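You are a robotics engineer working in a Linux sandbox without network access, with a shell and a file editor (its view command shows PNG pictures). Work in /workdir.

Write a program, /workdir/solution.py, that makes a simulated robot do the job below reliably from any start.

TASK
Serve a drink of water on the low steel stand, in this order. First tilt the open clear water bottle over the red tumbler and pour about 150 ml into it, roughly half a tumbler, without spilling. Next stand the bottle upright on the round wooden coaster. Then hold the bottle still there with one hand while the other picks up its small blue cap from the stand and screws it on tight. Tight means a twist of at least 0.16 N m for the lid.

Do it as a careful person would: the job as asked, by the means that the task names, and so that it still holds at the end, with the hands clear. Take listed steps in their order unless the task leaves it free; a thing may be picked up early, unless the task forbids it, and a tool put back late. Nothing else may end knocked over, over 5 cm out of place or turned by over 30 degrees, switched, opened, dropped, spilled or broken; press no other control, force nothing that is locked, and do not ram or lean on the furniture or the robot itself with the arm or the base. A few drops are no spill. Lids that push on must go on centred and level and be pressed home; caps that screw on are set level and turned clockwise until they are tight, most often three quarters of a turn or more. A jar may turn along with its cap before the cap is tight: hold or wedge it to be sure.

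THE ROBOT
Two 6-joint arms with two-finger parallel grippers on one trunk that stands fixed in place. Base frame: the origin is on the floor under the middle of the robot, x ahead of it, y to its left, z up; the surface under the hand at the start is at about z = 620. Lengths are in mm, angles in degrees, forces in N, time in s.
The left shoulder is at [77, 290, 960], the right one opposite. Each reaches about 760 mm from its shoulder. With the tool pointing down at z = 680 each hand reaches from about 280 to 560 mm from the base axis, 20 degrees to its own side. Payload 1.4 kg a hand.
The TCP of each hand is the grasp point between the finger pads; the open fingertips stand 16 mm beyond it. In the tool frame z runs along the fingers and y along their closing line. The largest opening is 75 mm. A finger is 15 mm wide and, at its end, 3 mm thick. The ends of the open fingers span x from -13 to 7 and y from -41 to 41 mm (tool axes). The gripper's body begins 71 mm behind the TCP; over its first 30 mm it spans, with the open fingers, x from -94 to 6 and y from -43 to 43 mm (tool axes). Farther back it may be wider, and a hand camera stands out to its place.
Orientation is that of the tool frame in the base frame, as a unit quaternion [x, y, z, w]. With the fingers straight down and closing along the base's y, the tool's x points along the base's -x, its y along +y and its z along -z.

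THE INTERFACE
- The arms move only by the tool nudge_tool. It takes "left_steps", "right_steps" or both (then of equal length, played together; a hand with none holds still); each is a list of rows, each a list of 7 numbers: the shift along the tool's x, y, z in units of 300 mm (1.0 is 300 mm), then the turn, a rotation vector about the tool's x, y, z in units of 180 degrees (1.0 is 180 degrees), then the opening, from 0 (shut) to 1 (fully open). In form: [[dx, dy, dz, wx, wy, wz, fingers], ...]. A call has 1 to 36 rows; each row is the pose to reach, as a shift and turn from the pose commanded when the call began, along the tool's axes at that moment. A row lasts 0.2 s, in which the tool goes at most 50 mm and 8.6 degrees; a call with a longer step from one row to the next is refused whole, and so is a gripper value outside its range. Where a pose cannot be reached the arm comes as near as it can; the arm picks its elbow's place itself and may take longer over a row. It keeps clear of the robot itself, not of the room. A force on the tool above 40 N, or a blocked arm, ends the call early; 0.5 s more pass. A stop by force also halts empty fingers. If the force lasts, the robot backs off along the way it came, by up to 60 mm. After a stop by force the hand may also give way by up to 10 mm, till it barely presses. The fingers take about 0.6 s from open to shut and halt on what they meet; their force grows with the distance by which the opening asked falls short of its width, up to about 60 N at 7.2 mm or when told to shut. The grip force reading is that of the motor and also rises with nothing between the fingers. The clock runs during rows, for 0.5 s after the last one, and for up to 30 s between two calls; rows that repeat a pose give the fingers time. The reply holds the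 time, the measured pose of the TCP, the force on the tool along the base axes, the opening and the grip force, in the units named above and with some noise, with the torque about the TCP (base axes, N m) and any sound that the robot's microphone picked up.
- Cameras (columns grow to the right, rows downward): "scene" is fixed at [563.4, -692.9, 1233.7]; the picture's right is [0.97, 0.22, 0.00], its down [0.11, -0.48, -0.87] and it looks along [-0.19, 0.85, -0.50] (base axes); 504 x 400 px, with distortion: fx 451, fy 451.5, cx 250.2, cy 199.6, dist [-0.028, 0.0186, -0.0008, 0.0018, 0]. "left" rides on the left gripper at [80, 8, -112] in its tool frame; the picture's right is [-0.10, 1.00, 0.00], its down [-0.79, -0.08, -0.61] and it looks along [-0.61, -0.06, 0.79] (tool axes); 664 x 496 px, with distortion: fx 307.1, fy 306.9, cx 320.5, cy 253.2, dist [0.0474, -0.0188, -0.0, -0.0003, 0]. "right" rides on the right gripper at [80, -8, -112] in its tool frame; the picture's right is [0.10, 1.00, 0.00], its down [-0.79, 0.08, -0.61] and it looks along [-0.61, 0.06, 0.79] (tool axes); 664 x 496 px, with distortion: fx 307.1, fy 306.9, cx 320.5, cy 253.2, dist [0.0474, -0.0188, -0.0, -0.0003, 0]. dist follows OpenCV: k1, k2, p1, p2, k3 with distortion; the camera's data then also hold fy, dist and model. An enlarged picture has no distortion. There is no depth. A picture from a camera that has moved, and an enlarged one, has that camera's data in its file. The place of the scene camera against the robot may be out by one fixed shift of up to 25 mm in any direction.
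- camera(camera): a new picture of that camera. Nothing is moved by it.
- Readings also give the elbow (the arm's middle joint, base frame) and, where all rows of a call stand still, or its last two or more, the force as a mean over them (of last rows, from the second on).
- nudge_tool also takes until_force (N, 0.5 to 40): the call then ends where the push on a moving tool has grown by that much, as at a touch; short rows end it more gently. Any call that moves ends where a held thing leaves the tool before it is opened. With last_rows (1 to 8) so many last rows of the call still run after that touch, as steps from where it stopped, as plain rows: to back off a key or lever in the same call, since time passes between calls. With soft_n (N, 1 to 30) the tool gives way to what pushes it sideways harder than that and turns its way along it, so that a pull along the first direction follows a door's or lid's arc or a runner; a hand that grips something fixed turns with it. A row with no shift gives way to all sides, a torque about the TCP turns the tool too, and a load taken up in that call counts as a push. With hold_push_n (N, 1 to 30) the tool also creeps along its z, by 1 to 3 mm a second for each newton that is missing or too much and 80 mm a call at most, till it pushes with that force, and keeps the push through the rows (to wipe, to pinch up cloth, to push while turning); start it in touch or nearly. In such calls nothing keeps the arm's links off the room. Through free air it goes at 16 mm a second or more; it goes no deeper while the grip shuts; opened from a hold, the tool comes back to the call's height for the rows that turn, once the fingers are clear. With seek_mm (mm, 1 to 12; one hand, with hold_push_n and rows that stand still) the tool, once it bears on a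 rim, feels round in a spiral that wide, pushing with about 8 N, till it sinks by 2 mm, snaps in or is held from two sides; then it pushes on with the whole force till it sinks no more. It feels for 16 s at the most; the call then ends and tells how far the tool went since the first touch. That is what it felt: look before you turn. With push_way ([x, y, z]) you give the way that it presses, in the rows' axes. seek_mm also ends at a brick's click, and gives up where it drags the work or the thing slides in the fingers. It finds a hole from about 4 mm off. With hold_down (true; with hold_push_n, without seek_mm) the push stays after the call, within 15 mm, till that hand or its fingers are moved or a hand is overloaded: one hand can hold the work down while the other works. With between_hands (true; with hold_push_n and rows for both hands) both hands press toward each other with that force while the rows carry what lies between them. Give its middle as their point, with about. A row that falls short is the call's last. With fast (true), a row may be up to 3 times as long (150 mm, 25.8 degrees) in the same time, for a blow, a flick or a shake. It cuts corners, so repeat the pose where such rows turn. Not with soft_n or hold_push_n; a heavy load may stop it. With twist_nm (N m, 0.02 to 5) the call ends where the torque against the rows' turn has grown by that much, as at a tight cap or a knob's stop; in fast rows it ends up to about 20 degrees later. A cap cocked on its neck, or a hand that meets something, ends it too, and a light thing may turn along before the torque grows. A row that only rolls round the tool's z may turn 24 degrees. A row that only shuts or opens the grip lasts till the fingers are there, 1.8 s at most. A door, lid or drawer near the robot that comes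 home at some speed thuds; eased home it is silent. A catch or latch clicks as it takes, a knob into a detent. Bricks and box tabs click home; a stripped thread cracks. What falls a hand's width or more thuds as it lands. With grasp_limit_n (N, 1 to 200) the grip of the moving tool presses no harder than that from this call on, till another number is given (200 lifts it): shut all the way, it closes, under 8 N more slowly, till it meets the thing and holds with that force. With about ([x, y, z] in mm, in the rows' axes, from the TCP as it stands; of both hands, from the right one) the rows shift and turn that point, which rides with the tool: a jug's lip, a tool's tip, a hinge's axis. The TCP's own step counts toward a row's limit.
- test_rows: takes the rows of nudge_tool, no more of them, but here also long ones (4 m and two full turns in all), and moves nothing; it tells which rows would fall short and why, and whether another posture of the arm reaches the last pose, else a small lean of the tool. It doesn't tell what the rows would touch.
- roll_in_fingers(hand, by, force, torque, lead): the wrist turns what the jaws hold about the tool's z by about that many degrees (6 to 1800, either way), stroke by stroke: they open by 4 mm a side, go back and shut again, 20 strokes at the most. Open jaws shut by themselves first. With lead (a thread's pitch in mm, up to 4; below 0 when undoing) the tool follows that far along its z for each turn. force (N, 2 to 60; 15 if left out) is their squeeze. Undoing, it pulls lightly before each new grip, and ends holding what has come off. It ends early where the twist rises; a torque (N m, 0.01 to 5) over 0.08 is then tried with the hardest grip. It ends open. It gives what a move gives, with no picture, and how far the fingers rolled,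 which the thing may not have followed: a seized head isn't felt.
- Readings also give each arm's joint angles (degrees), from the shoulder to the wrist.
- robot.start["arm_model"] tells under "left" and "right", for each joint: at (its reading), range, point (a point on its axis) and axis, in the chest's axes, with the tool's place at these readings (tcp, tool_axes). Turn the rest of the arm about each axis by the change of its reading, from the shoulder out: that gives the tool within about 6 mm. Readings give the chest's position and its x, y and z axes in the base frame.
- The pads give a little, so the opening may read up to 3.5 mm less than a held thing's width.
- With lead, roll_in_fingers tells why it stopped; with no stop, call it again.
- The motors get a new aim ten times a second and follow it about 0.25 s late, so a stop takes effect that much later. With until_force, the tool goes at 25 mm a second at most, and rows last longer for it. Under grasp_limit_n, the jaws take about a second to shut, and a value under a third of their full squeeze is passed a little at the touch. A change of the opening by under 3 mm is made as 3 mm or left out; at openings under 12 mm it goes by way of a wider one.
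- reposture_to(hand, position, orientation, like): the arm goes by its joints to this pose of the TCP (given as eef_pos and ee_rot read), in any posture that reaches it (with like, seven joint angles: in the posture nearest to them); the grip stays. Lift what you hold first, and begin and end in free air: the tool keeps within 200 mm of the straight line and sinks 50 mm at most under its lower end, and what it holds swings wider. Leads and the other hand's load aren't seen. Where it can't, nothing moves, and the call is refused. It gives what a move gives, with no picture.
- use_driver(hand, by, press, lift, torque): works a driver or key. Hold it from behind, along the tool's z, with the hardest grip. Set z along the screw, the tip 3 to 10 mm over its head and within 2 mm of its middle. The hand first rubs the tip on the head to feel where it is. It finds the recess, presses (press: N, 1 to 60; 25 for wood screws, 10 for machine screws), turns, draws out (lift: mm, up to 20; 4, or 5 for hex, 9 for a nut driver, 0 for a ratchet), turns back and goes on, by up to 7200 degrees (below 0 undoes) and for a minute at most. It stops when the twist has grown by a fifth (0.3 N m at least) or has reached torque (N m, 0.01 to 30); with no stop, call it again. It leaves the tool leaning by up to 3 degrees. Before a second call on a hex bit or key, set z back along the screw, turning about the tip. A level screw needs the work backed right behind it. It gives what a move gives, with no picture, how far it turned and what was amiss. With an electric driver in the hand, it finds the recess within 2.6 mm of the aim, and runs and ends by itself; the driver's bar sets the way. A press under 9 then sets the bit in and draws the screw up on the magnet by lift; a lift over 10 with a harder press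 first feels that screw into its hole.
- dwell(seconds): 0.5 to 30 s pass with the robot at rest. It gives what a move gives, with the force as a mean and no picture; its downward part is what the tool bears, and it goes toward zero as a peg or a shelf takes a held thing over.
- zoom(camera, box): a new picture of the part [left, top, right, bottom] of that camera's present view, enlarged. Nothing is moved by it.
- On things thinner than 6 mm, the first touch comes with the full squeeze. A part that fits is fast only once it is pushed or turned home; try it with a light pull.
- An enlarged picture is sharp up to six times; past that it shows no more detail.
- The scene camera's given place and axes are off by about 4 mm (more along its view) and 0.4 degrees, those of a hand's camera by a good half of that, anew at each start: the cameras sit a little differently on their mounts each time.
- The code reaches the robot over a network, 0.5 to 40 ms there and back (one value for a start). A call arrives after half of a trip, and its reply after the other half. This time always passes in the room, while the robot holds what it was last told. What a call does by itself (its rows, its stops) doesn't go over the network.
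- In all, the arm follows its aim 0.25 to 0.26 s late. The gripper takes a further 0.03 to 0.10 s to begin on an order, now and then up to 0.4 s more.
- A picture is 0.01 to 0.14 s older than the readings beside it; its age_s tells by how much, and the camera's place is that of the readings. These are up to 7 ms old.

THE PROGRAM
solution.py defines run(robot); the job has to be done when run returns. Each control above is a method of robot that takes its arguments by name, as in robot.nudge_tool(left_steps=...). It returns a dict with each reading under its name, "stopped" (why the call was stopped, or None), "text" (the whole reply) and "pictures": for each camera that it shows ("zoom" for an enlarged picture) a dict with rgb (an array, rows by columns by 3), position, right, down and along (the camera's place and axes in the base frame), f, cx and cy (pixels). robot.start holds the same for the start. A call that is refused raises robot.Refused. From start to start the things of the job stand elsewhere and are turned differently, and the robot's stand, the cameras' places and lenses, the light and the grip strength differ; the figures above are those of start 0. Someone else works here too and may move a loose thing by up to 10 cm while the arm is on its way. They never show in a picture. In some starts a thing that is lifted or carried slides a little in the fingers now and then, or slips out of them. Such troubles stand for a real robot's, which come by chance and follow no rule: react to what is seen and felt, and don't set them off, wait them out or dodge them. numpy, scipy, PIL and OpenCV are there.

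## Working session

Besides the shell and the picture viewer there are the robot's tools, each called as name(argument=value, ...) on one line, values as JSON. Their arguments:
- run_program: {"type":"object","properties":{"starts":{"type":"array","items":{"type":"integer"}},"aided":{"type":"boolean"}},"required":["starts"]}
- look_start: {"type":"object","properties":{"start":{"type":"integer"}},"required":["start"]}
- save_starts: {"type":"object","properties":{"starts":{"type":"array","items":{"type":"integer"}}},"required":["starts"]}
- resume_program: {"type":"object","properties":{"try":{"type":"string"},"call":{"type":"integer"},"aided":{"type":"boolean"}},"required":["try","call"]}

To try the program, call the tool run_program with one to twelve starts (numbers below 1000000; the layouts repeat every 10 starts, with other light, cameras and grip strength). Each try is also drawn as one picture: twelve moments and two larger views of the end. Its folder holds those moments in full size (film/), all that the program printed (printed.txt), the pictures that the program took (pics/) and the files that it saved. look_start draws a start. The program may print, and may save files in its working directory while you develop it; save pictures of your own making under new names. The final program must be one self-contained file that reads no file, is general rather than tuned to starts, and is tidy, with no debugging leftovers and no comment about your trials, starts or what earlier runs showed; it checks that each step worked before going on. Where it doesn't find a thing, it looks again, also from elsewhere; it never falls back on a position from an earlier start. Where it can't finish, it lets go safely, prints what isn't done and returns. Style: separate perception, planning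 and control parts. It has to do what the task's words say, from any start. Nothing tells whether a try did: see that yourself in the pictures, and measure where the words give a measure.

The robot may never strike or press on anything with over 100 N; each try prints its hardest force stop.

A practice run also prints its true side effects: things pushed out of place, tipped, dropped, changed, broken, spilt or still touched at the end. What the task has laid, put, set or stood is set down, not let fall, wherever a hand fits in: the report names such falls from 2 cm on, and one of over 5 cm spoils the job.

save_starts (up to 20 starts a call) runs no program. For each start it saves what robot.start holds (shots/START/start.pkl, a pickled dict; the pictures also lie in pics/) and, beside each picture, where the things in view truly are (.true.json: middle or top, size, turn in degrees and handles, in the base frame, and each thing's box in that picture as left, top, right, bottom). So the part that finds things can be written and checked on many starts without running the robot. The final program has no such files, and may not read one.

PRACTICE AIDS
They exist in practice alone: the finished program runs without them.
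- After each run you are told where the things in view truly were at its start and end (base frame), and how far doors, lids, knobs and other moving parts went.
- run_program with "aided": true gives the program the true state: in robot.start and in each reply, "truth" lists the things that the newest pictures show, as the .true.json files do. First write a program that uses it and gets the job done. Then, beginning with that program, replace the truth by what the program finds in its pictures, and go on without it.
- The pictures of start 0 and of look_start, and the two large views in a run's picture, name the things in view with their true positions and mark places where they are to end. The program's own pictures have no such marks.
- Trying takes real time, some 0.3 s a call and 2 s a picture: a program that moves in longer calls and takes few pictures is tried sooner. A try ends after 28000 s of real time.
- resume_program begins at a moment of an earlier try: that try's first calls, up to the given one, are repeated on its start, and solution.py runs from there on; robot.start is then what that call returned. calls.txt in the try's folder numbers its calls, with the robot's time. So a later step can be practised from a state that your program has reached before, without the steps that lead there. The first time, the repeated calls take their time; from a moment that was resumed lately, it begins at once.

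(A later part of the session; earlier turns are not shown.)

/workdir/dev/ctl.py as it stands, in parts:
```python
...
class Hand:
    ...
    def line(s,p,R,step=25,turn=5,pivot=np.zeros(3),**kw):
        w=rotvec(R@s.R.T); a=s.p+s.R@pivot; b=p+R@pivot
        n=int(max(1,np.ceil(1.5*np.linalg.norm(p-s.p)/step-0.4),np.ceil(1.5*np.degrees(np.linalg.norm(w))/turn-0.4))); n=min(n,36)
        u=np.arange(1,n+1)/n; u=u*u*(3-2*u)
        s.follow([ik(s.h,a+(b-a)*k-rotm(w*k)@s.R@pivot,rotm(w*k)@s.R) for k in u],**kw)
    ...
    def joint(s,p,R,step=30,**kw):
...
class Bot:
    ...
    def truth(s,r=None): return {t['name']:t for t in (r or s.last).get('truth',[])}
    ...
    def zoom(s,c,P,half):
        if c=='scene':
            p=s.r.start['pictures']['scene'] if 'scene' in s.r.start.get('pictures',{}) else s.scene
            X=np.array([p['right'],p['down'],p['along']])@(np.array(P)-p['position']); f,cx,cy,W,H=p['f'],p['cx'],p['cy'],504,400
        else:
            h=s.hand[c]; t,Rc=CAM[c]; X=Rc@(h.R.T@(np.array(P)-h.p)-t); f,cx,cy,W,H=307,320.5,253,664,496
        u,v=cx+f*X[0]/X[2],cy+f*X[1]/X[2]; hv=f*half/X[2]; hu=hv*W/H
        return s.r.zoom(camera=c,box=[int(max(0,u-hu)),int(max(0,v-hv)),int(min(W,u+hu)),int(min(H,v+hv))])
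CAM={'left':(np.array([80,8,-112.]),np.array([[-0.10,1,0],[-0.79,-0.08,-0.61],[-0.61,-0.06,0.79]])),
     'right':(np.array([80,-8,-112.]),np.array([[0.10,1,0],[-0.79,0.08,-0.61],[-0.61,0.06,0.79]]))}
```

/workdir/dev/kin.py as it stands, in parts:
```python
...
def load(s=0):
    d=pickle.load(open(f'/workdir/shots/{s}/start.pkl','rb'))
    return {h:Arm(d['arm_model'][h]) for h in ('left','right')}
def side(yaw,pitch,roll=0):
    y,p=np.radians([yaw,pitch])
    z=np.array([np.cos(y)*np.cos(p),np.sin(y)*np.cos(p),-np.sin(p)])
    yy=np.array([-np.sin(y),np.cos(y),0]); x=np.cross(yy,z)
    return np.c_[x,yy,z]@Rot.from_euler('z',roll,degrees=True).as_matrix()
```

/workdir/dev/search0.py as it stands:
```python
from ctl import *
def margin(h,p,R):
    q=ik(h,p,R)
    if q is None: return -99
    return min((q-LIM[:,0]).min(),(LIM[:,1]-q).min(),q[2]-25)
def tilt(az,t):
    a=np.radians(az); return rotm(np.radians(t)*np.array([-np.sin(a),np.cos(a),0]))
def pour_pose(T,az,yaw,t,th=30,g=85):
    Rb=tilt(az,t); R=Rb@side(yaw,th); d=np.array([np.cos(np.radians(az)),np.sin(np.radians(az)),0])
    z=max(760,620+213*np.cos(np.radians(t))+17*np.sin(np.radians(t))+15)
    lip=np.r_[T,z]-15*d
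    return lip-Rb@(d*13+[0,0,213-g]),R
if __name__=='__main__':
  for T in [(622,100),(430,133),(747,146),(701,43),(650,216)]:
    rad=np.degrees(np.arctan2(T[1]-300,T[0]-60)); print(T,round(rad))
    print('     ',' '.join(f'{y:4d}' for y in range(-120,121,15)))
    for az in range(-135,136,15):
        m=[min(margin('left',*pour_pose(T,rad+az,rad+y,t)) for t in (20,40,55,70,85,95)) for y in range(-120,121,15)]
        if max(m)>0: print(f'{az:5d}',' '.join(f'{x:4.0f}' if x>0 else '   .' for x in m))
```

View /tmp/m.png

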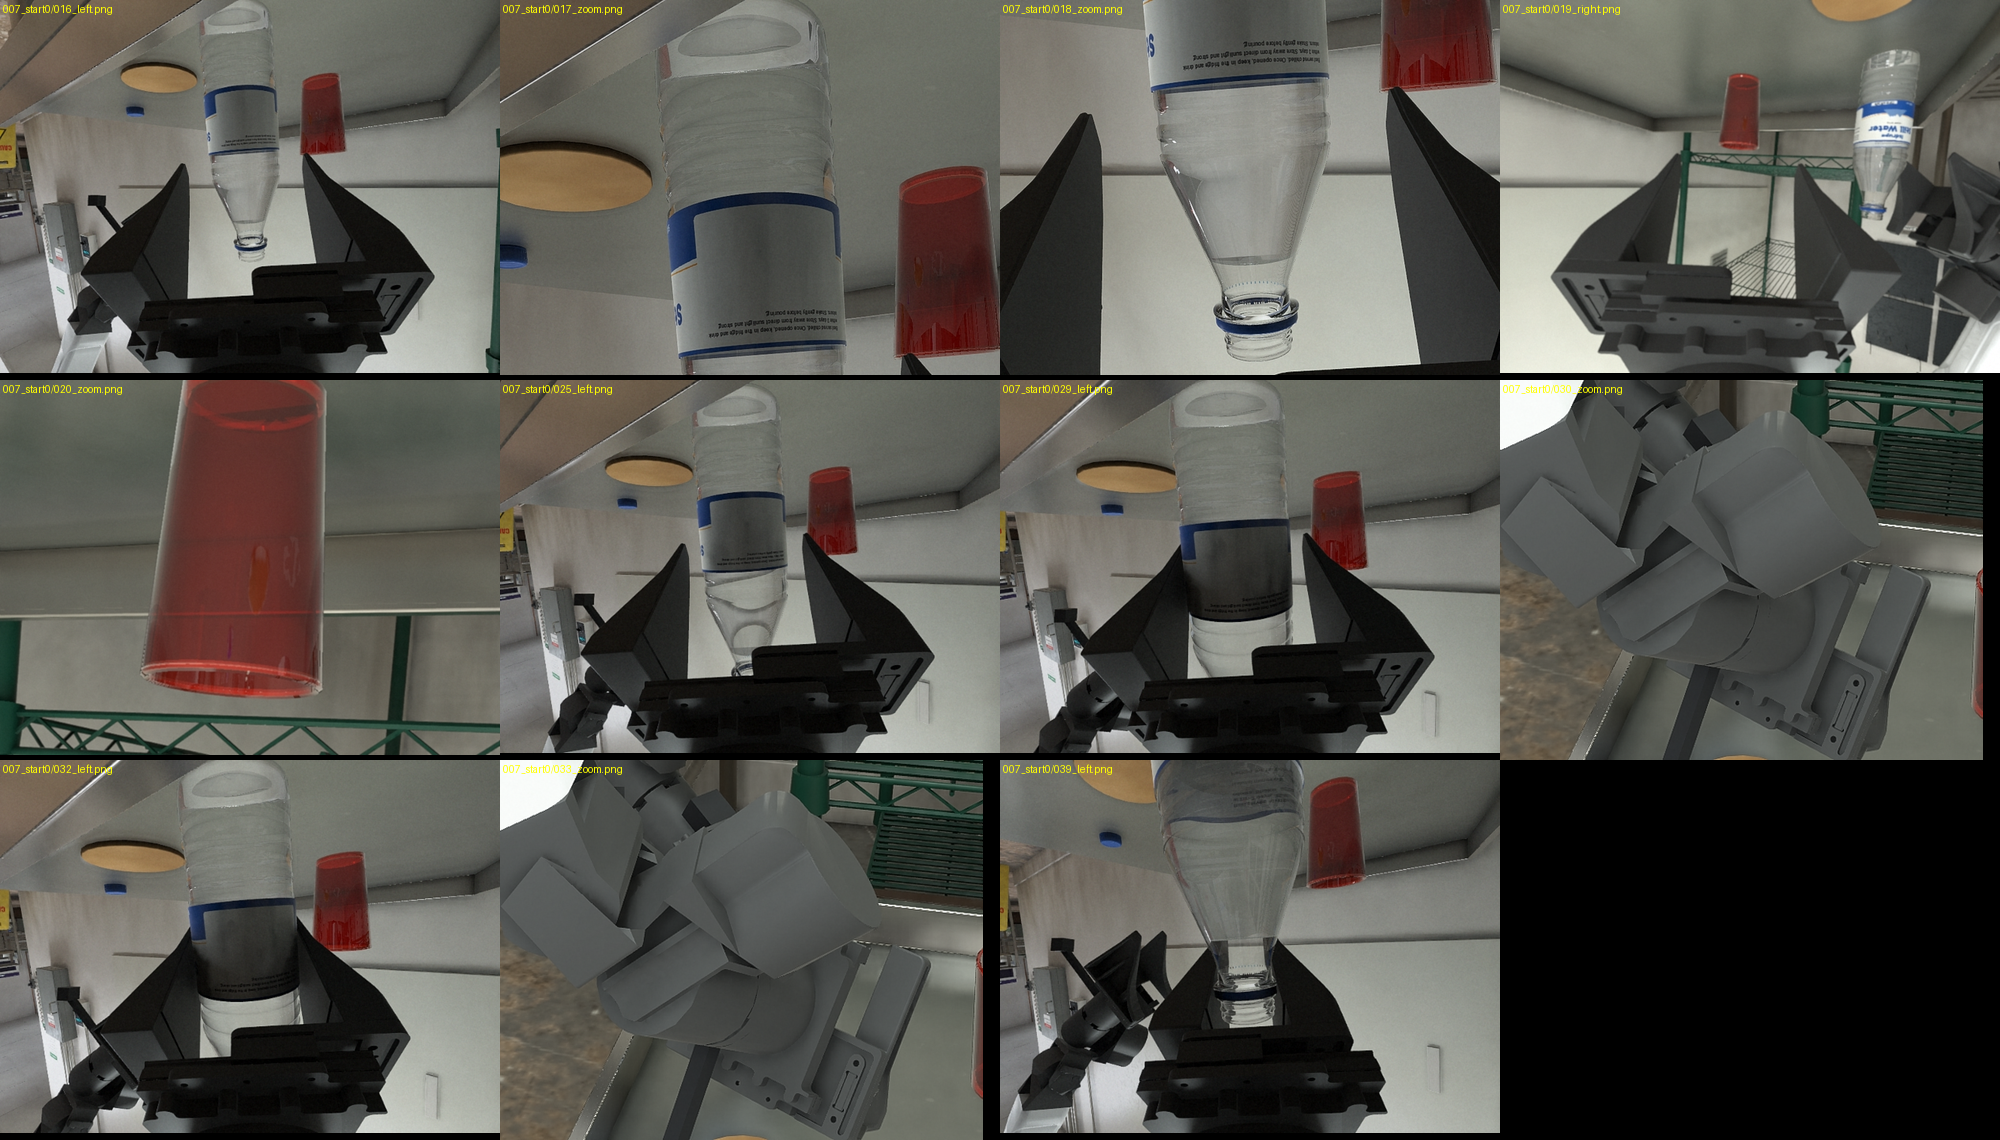

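```bash
cd /workdir; ls runs/007_start0/film; tail -12 runs/007_start0/calls.txt
```

```text
00_0s.png
01_6s.png
02_6s.png
03_11s.png
04_11s.png
05_17s.png
06_17s.png
07_22s.png
08_22s.png
09_28s.png
10_28s.png
11_32s.png
24 22.1 s nudge_tool
25 22.1 s camera
26 22.1 s zoom
27 24.9 s nudge_tool
28 24.9 s camera
29 24.9 s zoom
30 27.7 s nudge_tool
31 28.4 s nudge_tool
32 29.1 s nudge_tool
33 29.9 s nudge_tool
34 29.9 s camera
35 32.4 s dwell
```

View /workdir/runs/007_start0/film.png

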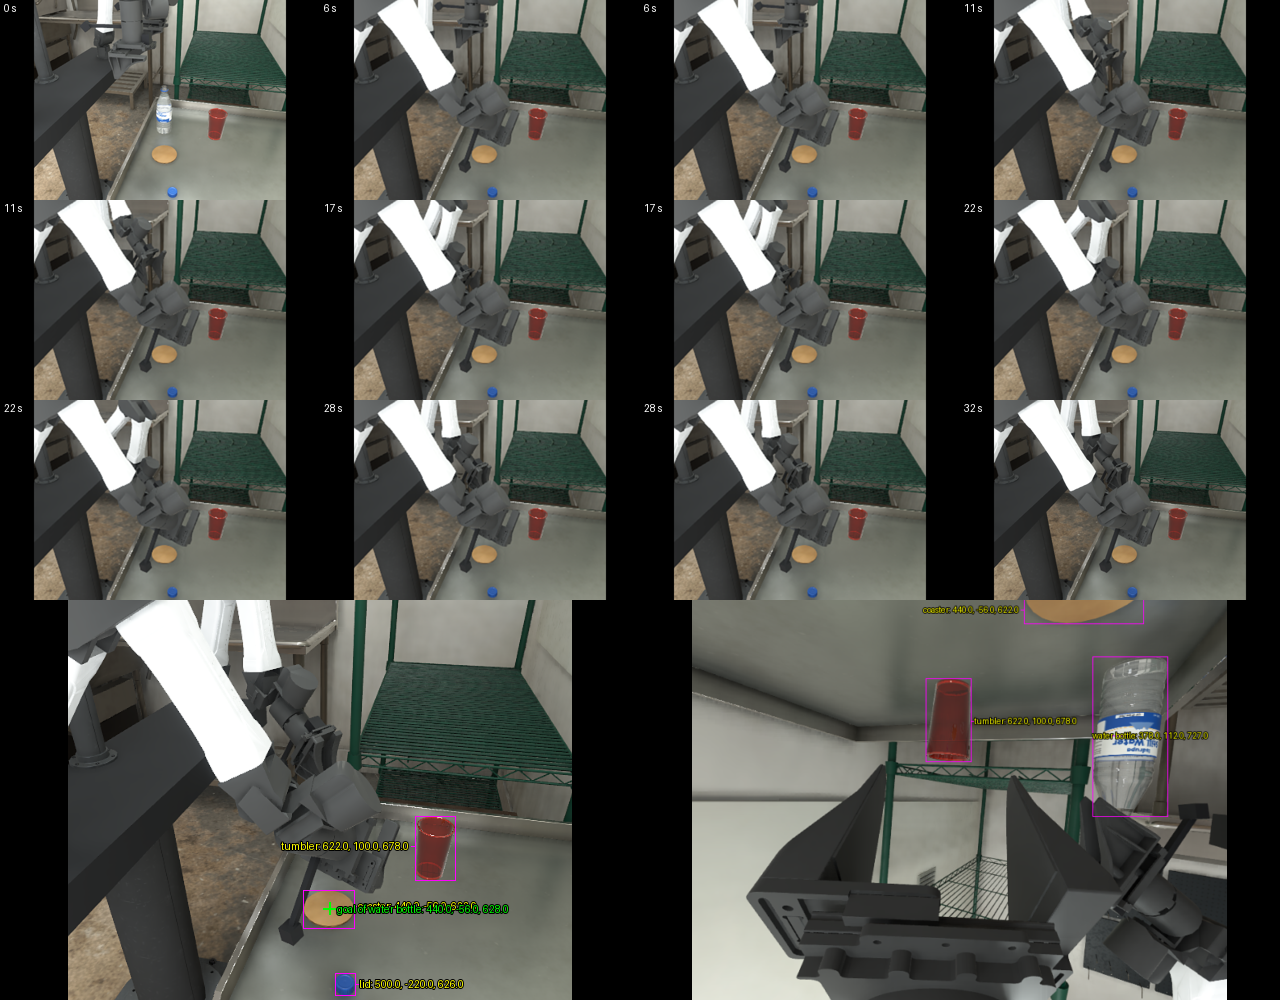

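```bash
cd /workdir; cat > solution.py <<'EOF'
import sys; sys.path.insert(0,'/workdir/dev')
from ctl import *
from search0 import *
def bt(b):
    t=b.truth().get('water bottle'); return (t['centre'],t['tilt'],t['foot_top_z']) if t else None
def run(robot):
    b=Bot(robot); L,Rt=b.L,b.Rt; L.grip=0
    p,R=L.p.copy(),L.R.copy()
    for k in range(1,9):
        L.line(p+[0,0,8*k],R); print(k,L.p,L.w,L.F,bt(b))
        if k in(2,4,8): robot.camera(camera='left'); b.zoom('right',L.p,120)
EOF
```

```text
(no output)
```

resume_program(try="007_start0", call=27, aided=true)

```text
start 0: the program ran to its end; ended at 31 s after 14 calls; force stops 0; side effects: water bottle is still touched; picture: runs/008_start0/film.png
truly, at the start (base frame, mm): water bottle middle [407.0, 92.0, 726.0], turned -17.0 degrees; tumbler middle [622.0, 100.0, 678.0], turned -149.0 degrees; coaster middle [440.0, -56.0, 622.0], turned -19.0 degrees; lid middle [500.0, -220.0, 626.0], turned 0.0 degrees
truly, at the end (base frame, mm): water bottle middle [397.0, 100.0, 764.0], turned -17.0 degrees; tumbler middle [622.0, 100.0, 678.0], turned -149.0 degrees; coaster middle [440.0, -56.0, 622.0], turned -19.0 degrees; lid middle [500.0, -220.0, 626.0], turned 0.0 degrees
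1 [399.7  93.9 712.2] 59.9 [ 1.4  0.5 -6.6] ([406.0, 96.0, 728.0], 3, [619.0, 836.0])
2 [394.1  97.9 713.1] 59.9 [-0.3  0.2 -9.3] ([400.0, 100.0, 728.0], 5, [619.0, 837.0])
3 [404.4  90.7 737.6] 59.9 [ 0.6 -0.6  0.3] ([397.0, 100.0, 728.0], 6, [619.0, 838.0])
4 [402.   91.4 738.1] 59.6 [ 0.8  0.3 -8.1] ([395.0, 101.0, 728.0], 7, [619.0, 838.0])
5 [395.   96.9 738. ] 59.6 [  1.2  -1.  -11.2] ([386.0, 106.0, 729.0], 10, [618.0, 840.0])
6 [401.3  94.1 752.9] 59.6 [ 0.6 -0.5 -9.8] ([392.0, 102.0, 743.0], 7, [633.0, 853.0])
7 [402.7  90.6 765.8] 59.6 [ 1.2 -1.8 -4.8] ([395.0, 101.0, 756.0], 7, [646.0, 866.0])
8 [405.5  92.  774.1] 59.6 [  0.9  -0.6 -10. ] ([397.0, 100.0, 764.0], 6, [654.0, 874.0])
```

```bash
cd /workdir; cat > dev/util.py <<'EOF'
import json,numpy as np,cv2
from PIL import Image
def loadpic(f):
    f=f[:-4] if f.endswith('.png') else f
    p=json.load(open(f+'.json')); p={k:(np.array(v) if isinstance(v,list) else v) for k,v in p.items()}
    p['rgb']=np.array(Image.open(f+'.png').convert('RGB')); return p
EOF
python3 - <<'EOF'
from PIL import Image
ims=[Image.open(f'/workdir/runs/007_start0/pics/{n}.png').rotate(180) for n in ('018_zoom','017_zoom','020_zoom')]
M=Image.new('RGB',(664*3,498))
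for i,im in enumerate(ims): M.paste(im,(664*i,0))
M.save('/tmp/m.png')
EOF
```

```text
(no output)
```

View /tmp/m.png

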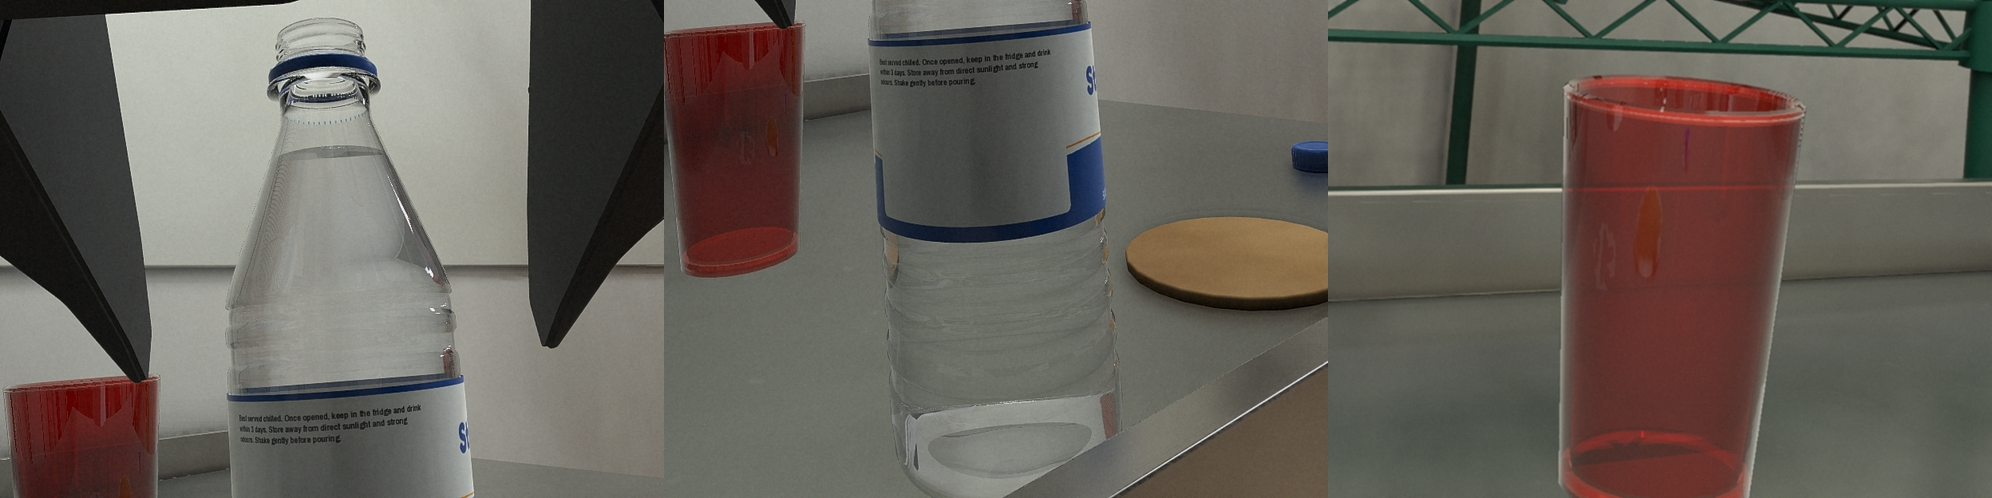

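```bash
cd /workdir; cat > dev/vis.py <<'EOF'
import numpy as np, cv2
from scipy.spatial.transform import Rotation as Rot
def rotvec(R): return Rot.from_matrix(R).as_rotvec()
def rotm(v): return cv2.Rodrigues(np.asarray(v,float))[0]
def unit(v): return v/np.linalg.norm(v,axis=-1,keepdims=True)
# (kind, colour, circles (radius,height), least step)
SHAPES={
 'coaster':[('hull','wood',[(48,0),(48,5)],0.07)],
 'cap':[('hull','blue',[(15.5,0),(15.5,11.5),(14.5,13)],0.15)],
 'tumbler':[('hull','red',[(28,0),(35.5,115)],0.12)],
 'bottle':[('ring','blue',[(15.5,196.5),(15.5,200.5)],0.08),('below','blue',[(32,68)],0.08),('above','blue',[(32,126)],0.08)],
}
CHANNELS={'blue':(2,0),'red':(0,1),'wood':(1,2)}
class View:
    def __init__(s,pic):
        s.rgb=pic['rgb']; s.h,s.w=s.rgb.shape[:2]
        s.f=np.array([pic['f'],pic.get('fy',pic['f'])],float); s.c=np.array([pic['cx'],pic['cy']],float)
        s.dist=np.array(pic.get('dist',np.zeros(5)),float)
        s.axes=Rot.from_matrix([pic['right'],pic['down'],pic['along']]).as_matrix(); s.pos=np.array(pic['position'],float)
        s.img=cv2.GaussianBlur(s.rgb.astype(np.float32),(0,0),0.6); s.maps={}
    def colour(s,name):
        if name not in s.maps:
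            a,b=(s.img[...,i] for i in CHANNELS[name]); s.maps[name]=(a-b)/(a+b+16)
        return s.maps[name]
    def pixel(s,X):
        z=np.maximum(X[...,2],1); x,y=X[...,0]/z,X[...,1]/z; r2=np.minimum(x*x+y*y,3); k1,k2,p1,p2,k3=s.dist
        g=1+r2*(k1+r2*(k2+r2*k3))
        return np.stack([x*g+2*p1*x*y+p2*(r2+2*x*x),y*g+p1*(r2+2*y*y)+2*p2*x*y],-1)*s.f+s.c
    def sample(s,m,uv):
        sh=uv.shape[:-1]; uv=uv.reshape(-1,sh[-1],2).astype(np.float32)
        return cv2.remap(m,uv[...,0],uv[...,1],cv2.INTER_LINEAR,borderMode=cv2.BORDER_CONSTANT,borderValue=float('nan')).reshape(sh)
class Sight:
    """pictures from one camera pose; x = shift(3), turn(3) about pivot"""
    def __init__(s,views,pivot,x=None,sig=(5,5,5,.06,.06,.06)):
        s.views=views; s.pivot=np.array(pivot,float); s.x=np.zeros(6) if x is None else np.array(x,float); s.x0=s.x.copy(); s.sig=np.array(sig,float)
    def to_cam(s,v,P): return (((P-s.pivot-s.x[:3])@rotm(s.x[3:]))+s.pivot-v.pos)@v.axes.T
    def eye(s,v): return rotm(s.x[3:])@(v.pos-s.pivot)+s.pivot+s.x[:3]
    def project(s,v,P): return v.pixel(s.to_cam(v,P))
class Body:
    def __init__(s,name,foot,sig=(50,50,.2,.002,.002),R0=np.eye(3)):
        s.name=name; s.x=np.r_[foot,0,0].astype(float); s.x0=s.x.copy(); s.sig=np.array(sig,float); s.R0=R0
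    @property
    def R(s): return s.R0@rotm([*s.x[3:],0])
    def world(s,P): return P@s.R.T+s.x[:3]
    def local(s,P): return (P-s.x[:3])@s.R
def circle(r,z,a): return np.stack([r*np.cos(a),r*np.sin(a),z+0*a],-1)
def outline(sight,v,body,part,n=48):
    kind,_,rings,_=part; eye=body.local(sight.eye(v)); az=np.arctan2(eye[1],eye[0])
    pr=lambda P: sight.project(v,body.world(P))
    if kind in('above','below'):
        r,z=rings[0]; half=0.93*np.arccos(min(1,r/np.hypot(*eye[:2]))); a=az+np.linspace(-half,half,n//2)
        P=circle(r,z,a); uv=pr(P); t=unit(pr(circle(r,z,a+.01))-uv+1e-9); N=np.c_[t[:,1],-t[:,0]]
        out=pr(P+[0,0,1 if kind=='above' else -1])-uv
        return P,uv,N*np.sign((N*out).sum(1))[:,None]
    a=az+np.linspace(0,2*np.pi,72,endpoint=False); Q=np.vstack([circle(r,z,a) for r,z in rings]); uv=pr(Q)
    k=cv2.convexHull(uv.astype(np.float32),returnPoints=False)[:,0]; k=np.r_[k,k[0]]
    seg=np.diff(uv[k],axis=0); ln=np.linalg.norm(seg,axis=1)+1e-9; cum=np.r_[0,np.cumsum(ln)]
    at=(np.arange(n)+.5)/n*cum[-1]; i=np.searchsorted(cum,at)-1; w=((at-cum[i])/ln[i])[:,None]
    P=Q[k[i]]*(1-w)+Q[k[i+1]]*w; t=seg[i]/ln[i,None]; N=np.c_[t[:,1],-t[:,0]]; p=pr(P)
    N*=np.sign((N*(p-uv.mean(0))).sum(1))[:,None]
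    return P,p,N
def edges(v,part,uv,N,reach):
    d=np.arange(-reach-2,reach+2.01,0.5); pts=uv[:,None]+d[None,:,None]*N[:,None]; T=np.c_[-N[:,1],N[:,0]][:,None]
    prof=sum(v.sample(v.colour(part[1]),pts+k*T) for k in(-1,0,1))/3
    g=np.nan_to_num(prof[:,:-6]-prof[:,6:]); fine=np.nan_to_num(prof[:,2:-4]-prof[:,4:-2]); dd=d[3:-3]
    i=np.argmax((fine*np.exp(-0.5*(dd/(1.2*reach))**2))[:,1:-1],1)+1; r=np.arange(len(uv))
    a,b,c=fine[r,i-1],fine[r,i],fine[r,i+1]; off=dd[i]+0.5*np.clip(0.5*(a-c)/np.minimum(a-2*b+c,-1e-6),-1,1)
    hit=uv+off[:,None]*N; outside=v.sample(v.img[...,1],(hit+2.5*N)[None])[0]
    ok=(np.maximum(g[r,i],2*b)>part[3])&(b>=a)&(b>=c)&(outside>0)
    return hit,ok
def solve(items,res,it=4):
    for _ in range(it):
        def f(): return res()
        r=f(); cols=[]
        for o in items:
            for i in range(len(o.x)):
                h=1e-3*min(o.sig[i],1); o.x[i]+=h; cols.append((f()-r)/h); o.x[i]-=h
        Jm=np.array(cols).T; w=1/(1+(r/1.0)**2)
        sig=np.concatenate([o.sig for o in items]); dx0=np.concatenate([o.x-o.x0 for o in items])
        H=Jm.T@(Jm*w[:,None])*0.3+np.diag(1/sig**2); dx=-np.linalg.solve(H,Jm.T@(w*r)*0.3+dx0/sig**2); k=0
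        for o in items: o.x+=dx[k:k+len(o.x)]; k+=len(o.x)
    return np.linalg.inv(H)
def gather(sights,bodies,reach):
    M=[]
    for s in sights:
        for v in s.views:
            for b in bodies:
                X=s.to_cam(v,b.x[:3]+b.R[:,2]*50)
                if X[2]<40: continue
                px=v.f[0]/X[2]
                for j,part in enumerate(SHAPES[b.name]):
                    P,uv,N=outline(s,v,b,part)
                    if not ((uv>0)&(uv<[v.w,v.h])).all(1).any(): continue
                    rr=max(1.5,reach*px); hit,ok=edges(v,part,uv,N,rr)
                    if ok.sum()>=5: M.append((s,v,b,j,P[ok],hit[ok],N[ok],max(0.5,0.25*rr)))
    return M
def residual(M): return np.concatenate([((s.project(v,b.world(P))-hit)*N).sum(1)/sg for s,v,b,j,P,hit,N,sg in M])
def fit(sights,bodies,reaches=(12,6,3,1.5),extra=[]):
    for reach in reaches:
        M=gather(sights,bodies,reach); C=solve(sights+bodies,lambda:residual(M))
    return M,C
def draw(s,v,bodies,M=(),scale=1):
    im=cv2.resize(v.rgb,None,fx=scale,fy=scale,interpolation=cv2.INTER_CUBIC).copy()
    for b in bodies:
        for part in SHAPES[b.name]:
            for p in outline(s,v,b,part)[1]: cv2.circle(im,tuple(int(x) for x in np.clip((p+.5)*scale,-9999,9999)),1,(0,255,0),-1)
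    for s2,v2,b,j,P,hit,N,sg in M:
        if v2 is v:
            for p in hit: im[min(int((p[1]+.5)*scale),im.shape[0]-1),min(int((p[0]+.5)*scale),im.shape[1]-1)]=(255,255,0)
    return im
EOF
cat > dev/cal1.py <<'EOF'
from vis import *; from util import *
np.set_printoptions(precision=2,suppress=True,linewidth=200)
def V(n): return View(loadpic('/workdir/runs/'+n))
S=[Sight([V('007_start0/pics/'+n) for n in('016_left','017_zoom','018_zoom')],[340,132,757]),
   Sight([V('007_start0/pics/'+n) for n in('019_right','020_zoom')],[500,-150,790]),
   Sight([V('002_start0/pics/'+n) for n in('001_zoom','002_zoom')]+[View(loadpic('/workdir/shots/0/pics/000_scene'))],[563,-693,1234],sig=(15,15,15,.007,.007,.007))]
B=[Body(n,[*xy,620],sig=(.5,.5,.2,.001,.001)) for n,xy in dict(bottle=(407,92),tumbler=(622,100),coaster=(440,-56),cap=(500,-220)).items()]
M,C=fit(S,B[1:],(30,20,12,6,3))
for s in S: print(s.x[:3],np.degrees(s.x[3:]))
ims=[draw(s,v,B,M) for s in S for v in s.views]
W=np.zeros((1000,664*3,3),np.uint8)
for i,im in enumerate(ims[:6]): W[(i//3)*500:(i//3)*500+im.shape[0],(i%3)*664:(i%3)*664+im.shape[1]]=im
Image.fromarray(W).save('/tmp/m.png')
EOF
cd dev; time python3 cal1.py
```

```text
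[-3.43  4.15 -5.76] [-0.1   0.88 -0.55]
[-3.22 -2.32  1.83] [ 1.32 -0.53 -0.2 ]
[  3.72   8.44 -10.27] [0.03 0.03 0.27]
real	0m3.258s
user	0m2.704s
sys	0m0.256s
```

View /tmp/m.png

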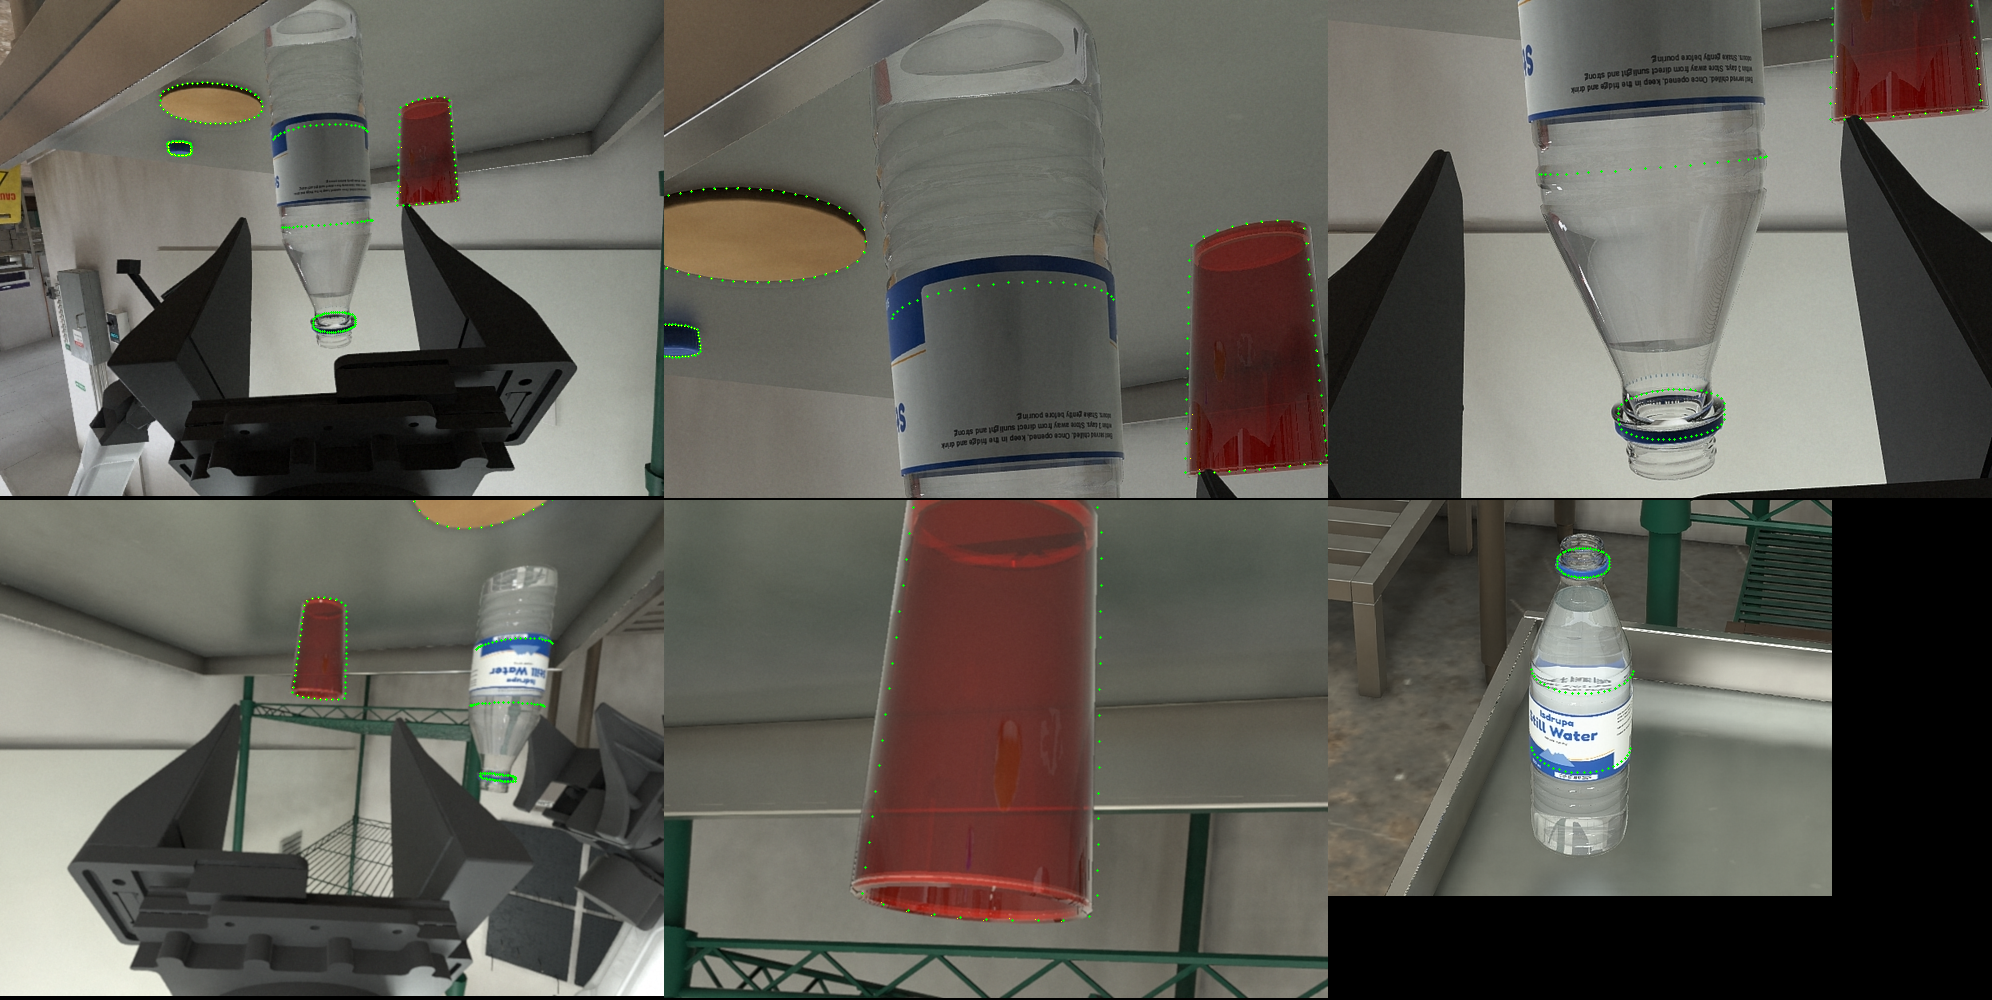

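```bash
cd /workdir/dev; cat ../runs/007_start0/pics/019_right.json ../runs/007_start0/pics/020_zoom.json; echo; cat > chk2.py <<'EOF'
from vis import *; from util import *
np.set_printoptions(precision=2,suppress=True,linewidth=200)
def cmp(a,b):
    A,Z=View(loadpic(a)),View(loadpic(b))
    # warp zoom into full picture
    u,v=np.meshgrid(np.arange(Z.w),np.arange(Z.h)); X=np.stack([(u-Z.c[0])/Z.f[0],(v-Z.c[1])/Z.f[1],1+0*u],-1)*100@Z.axes@A.axes.T
    uv=A.pixel(X).astype(np.float32); W=cv2.remap(A.img[...,1],uv[...,0],uv[...,1],cv2.INTER_CUBIC); k=Z.f[0]/A.f[0]
    G=cv2.GaussianBlur(Z.img[...,1],(0,0),k*.7); Mx=np.eye(2,3,dtype=np.float32)
    cc,Mx=cv2.findTransformECC(G,W,Mx,cv2.MOTION_AFFINE,(3,200,1e-6),None,5)
    c=np.array([Z.w/2,Z.h/2,1]); print(b[-26:],'zoom',round(k,2),'cc',round(cc,3),'shift(base px)',(Mx@c-c[:2])/k,'lin',(Mx[:,:2]-np.eye(2)).ravel()*100,'at',uv[Z.h//2,Z.w//2])
r='/workdir/runs/'
for a,b in [('007_start0/pics/016_left','007_start0/pics/017_zoom'),('007_start0/pics/016_left','007_start0/pics/018_zoom'),('007_start0/pics/019_right','007_start0/pics/020_zoom'),('003_start0/pics/012_right','003_start0/pics/013_zoom'),('003_start0/pics/012_right','003_start0/pics/014_zoom'),('002_start0/pics/000_left','002_start0/pics/003_zoom'),('002_start0/pics/000_left','002_start0/pics/004_zoom'),('002_start0/pics/000_scene','002_start0/pics/001_zoom'),('002_start0/pics/000_scene','002_start0/pics/002_zoom')]: cmp(r+a,r+b)
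EOF
python3 chk2.py
```

```text
{"position": [442.7, -274.0, 791.0], "right": [-0.9052, 0.4186, -0.0737], "down": [-0.08, 0.0026, 0.9968], "along": [0.4175, 0.9082, 0.0311], "f": 307.1, "cx": 320.5, "cy": 253.2, "fy": 306.9, "dist": [0.0474, -0.0188, -0.0, -0.0003, 0], "model": "radial", "age_s": 0.1}{"position": [442.7, -274.0, 791.0], "right": [-0.9052, 0.4186, -0.0737], "down": [-0.08, 0.0026, 0.9968], "along": [0.4175, 0.9082, 0.0311], "f": 1373.3, "cx": 323.0, "cy": 662.4, "age_s": 0.096}
s/007_start0/pics/017_zoom zoom 2.38 cc 0.995 shift(base px) [-0.25  0.18] lin [-0.06 -0.01 -0.06 -0.18] at [317.17 109.69]
s/007_start0/pics/018_zoom zoom 2.53 cc 0.999 shift(base px) [-0.32 -0.03] lin [ 0.05 -0.01 -0.02 -0.1 ] at [329.47 256.49]
s/007_start0/pics/020_zoom zoom 4.47 cc 0.983 shift(base px) [-0.35 -0.03] lin [ 0.1  -0.04 -0.05 -0.58] at [322.51 160.43]
s/003_start0/pics/013_zoom zoom 2.09 cc 0.972 shift(base px) [-0.94 -0.18] lin [-1.25 -0.06  0.07 -0.1 ] at [503.87 179.9 ]
s/003_start0/pics/014_zoom zoom 5.18 cc 0.994 shift(base px) [-0.2  -0.33] lin [ 0.14  0.25 -0.11 -0.19] at [509.95 168.44]
s/002_start0/pics/003_zoom zoom 4.55 cc 0.991 shift(base px) [-0.39 -0.34] lin [-0.   -0.23 -0.06 -0.02] at [295.17 195.34]
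s/002_start0/pics/004_zoom zoom 1.03 cc 0.991 shift(base px) [-0.42 -0.12] lin [-0.2  -0.11  0.15 -0.62] at [332.9  248.33]
s/002_start0/pics/001_zoom zoom 3.29 cc 0.975 shift(base px) [-0.29 -0.34] lin [ 0.11 -0.06  0.04 -0.04] at [259.97 220.17]
s/002_start0/pics/002_zoom zoom 4.38 cc 0.93 shift(base px) [-0.35 -0.08] lin [-0.33 -0.35 -0.09  0.95] at [365.13 245.18]
```

```bash
cd /workdir; cat > solution.py <<'EOF'
import sys,json; sys.path.insert(0,'/workdir/dev')
from ctl import *
from search0 import margin
def run(robot):
    b=Bot(robot); T={k:np.array(v['centre']) for k,v in b.truth().items()}; L,Rt=b.L,b.Rt
    B=T['water bottle']; U=T['tumbler']; C=T['coaster']; log=[]; n=[0]
    def look(h):
        H=b.hand[h]; r=robot.camera(camera=h); T.update({k:np.array(v['centre']) for k,v in b.truth(r).items()}); pics=[r['pictures'][h]]
        for k,P,half in [('b',B+[0,0,-20],65),('r',B+[0,0,90],35),('u',U,80),('c',C,50)]+([('l',T['lid'],30)] if 'lid' in T else []):
            t,Rc=CAM[h]; X=Rc@(H.R.T@(P-H.p)-t)
            if abs(X[0]/X[2])<.95 and -.75<X[1]/X[2]<.35: pics.append(b.zoom(h,P,max(half+.04*X[2],X[2]*.14))['pictures']['zoom'])
        log.append(dict(hand=h,q=H.q,p=H.p,R=H.R,pics=pics))
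    def move(H,P,yaw,pitch,back):
        for dp in range(0,50,3):
            R=side(yaw,pitch+dp); p=P-R[:,2]*back
            if margin(H.h,p,R)>3: H.joint(p,R,tries=1); return
        print('no pose')
    yaw=np.degrees(np.arctan2(B[1]-300,B[0]-60)); yr=np.degrees(np.arctan2(U[1]+300,U[0]-60))
    move(Rt,np.array([380,-200,960.]),35,65,0); look('right')
    move(L,np.r_[B[:2],860],yaw,48,130); look('left')
    if np.linalg.norm(B[:2]-U[:2])>130 or U[0]>B[0]: move(L,np.r_[B[:2],760],yaw,30,110); look('left')
    move(L,np.array([380,230,960.]),-25,65,0); look('left')
    move(Rt,np.r_[U[:2],690],yr+10,42,300); look('right')
    if 'lid' in T:
        K=T['lid']; move(Rt,np.r_[K[:2],680],np.degrees(np.arctan2(K[1]+300,K[0]-60)),50,90); look('right')
    import pickle; pickle.dump((T,log),open('data.pkl','wb'))
EOF
```

```text
(no output)
```

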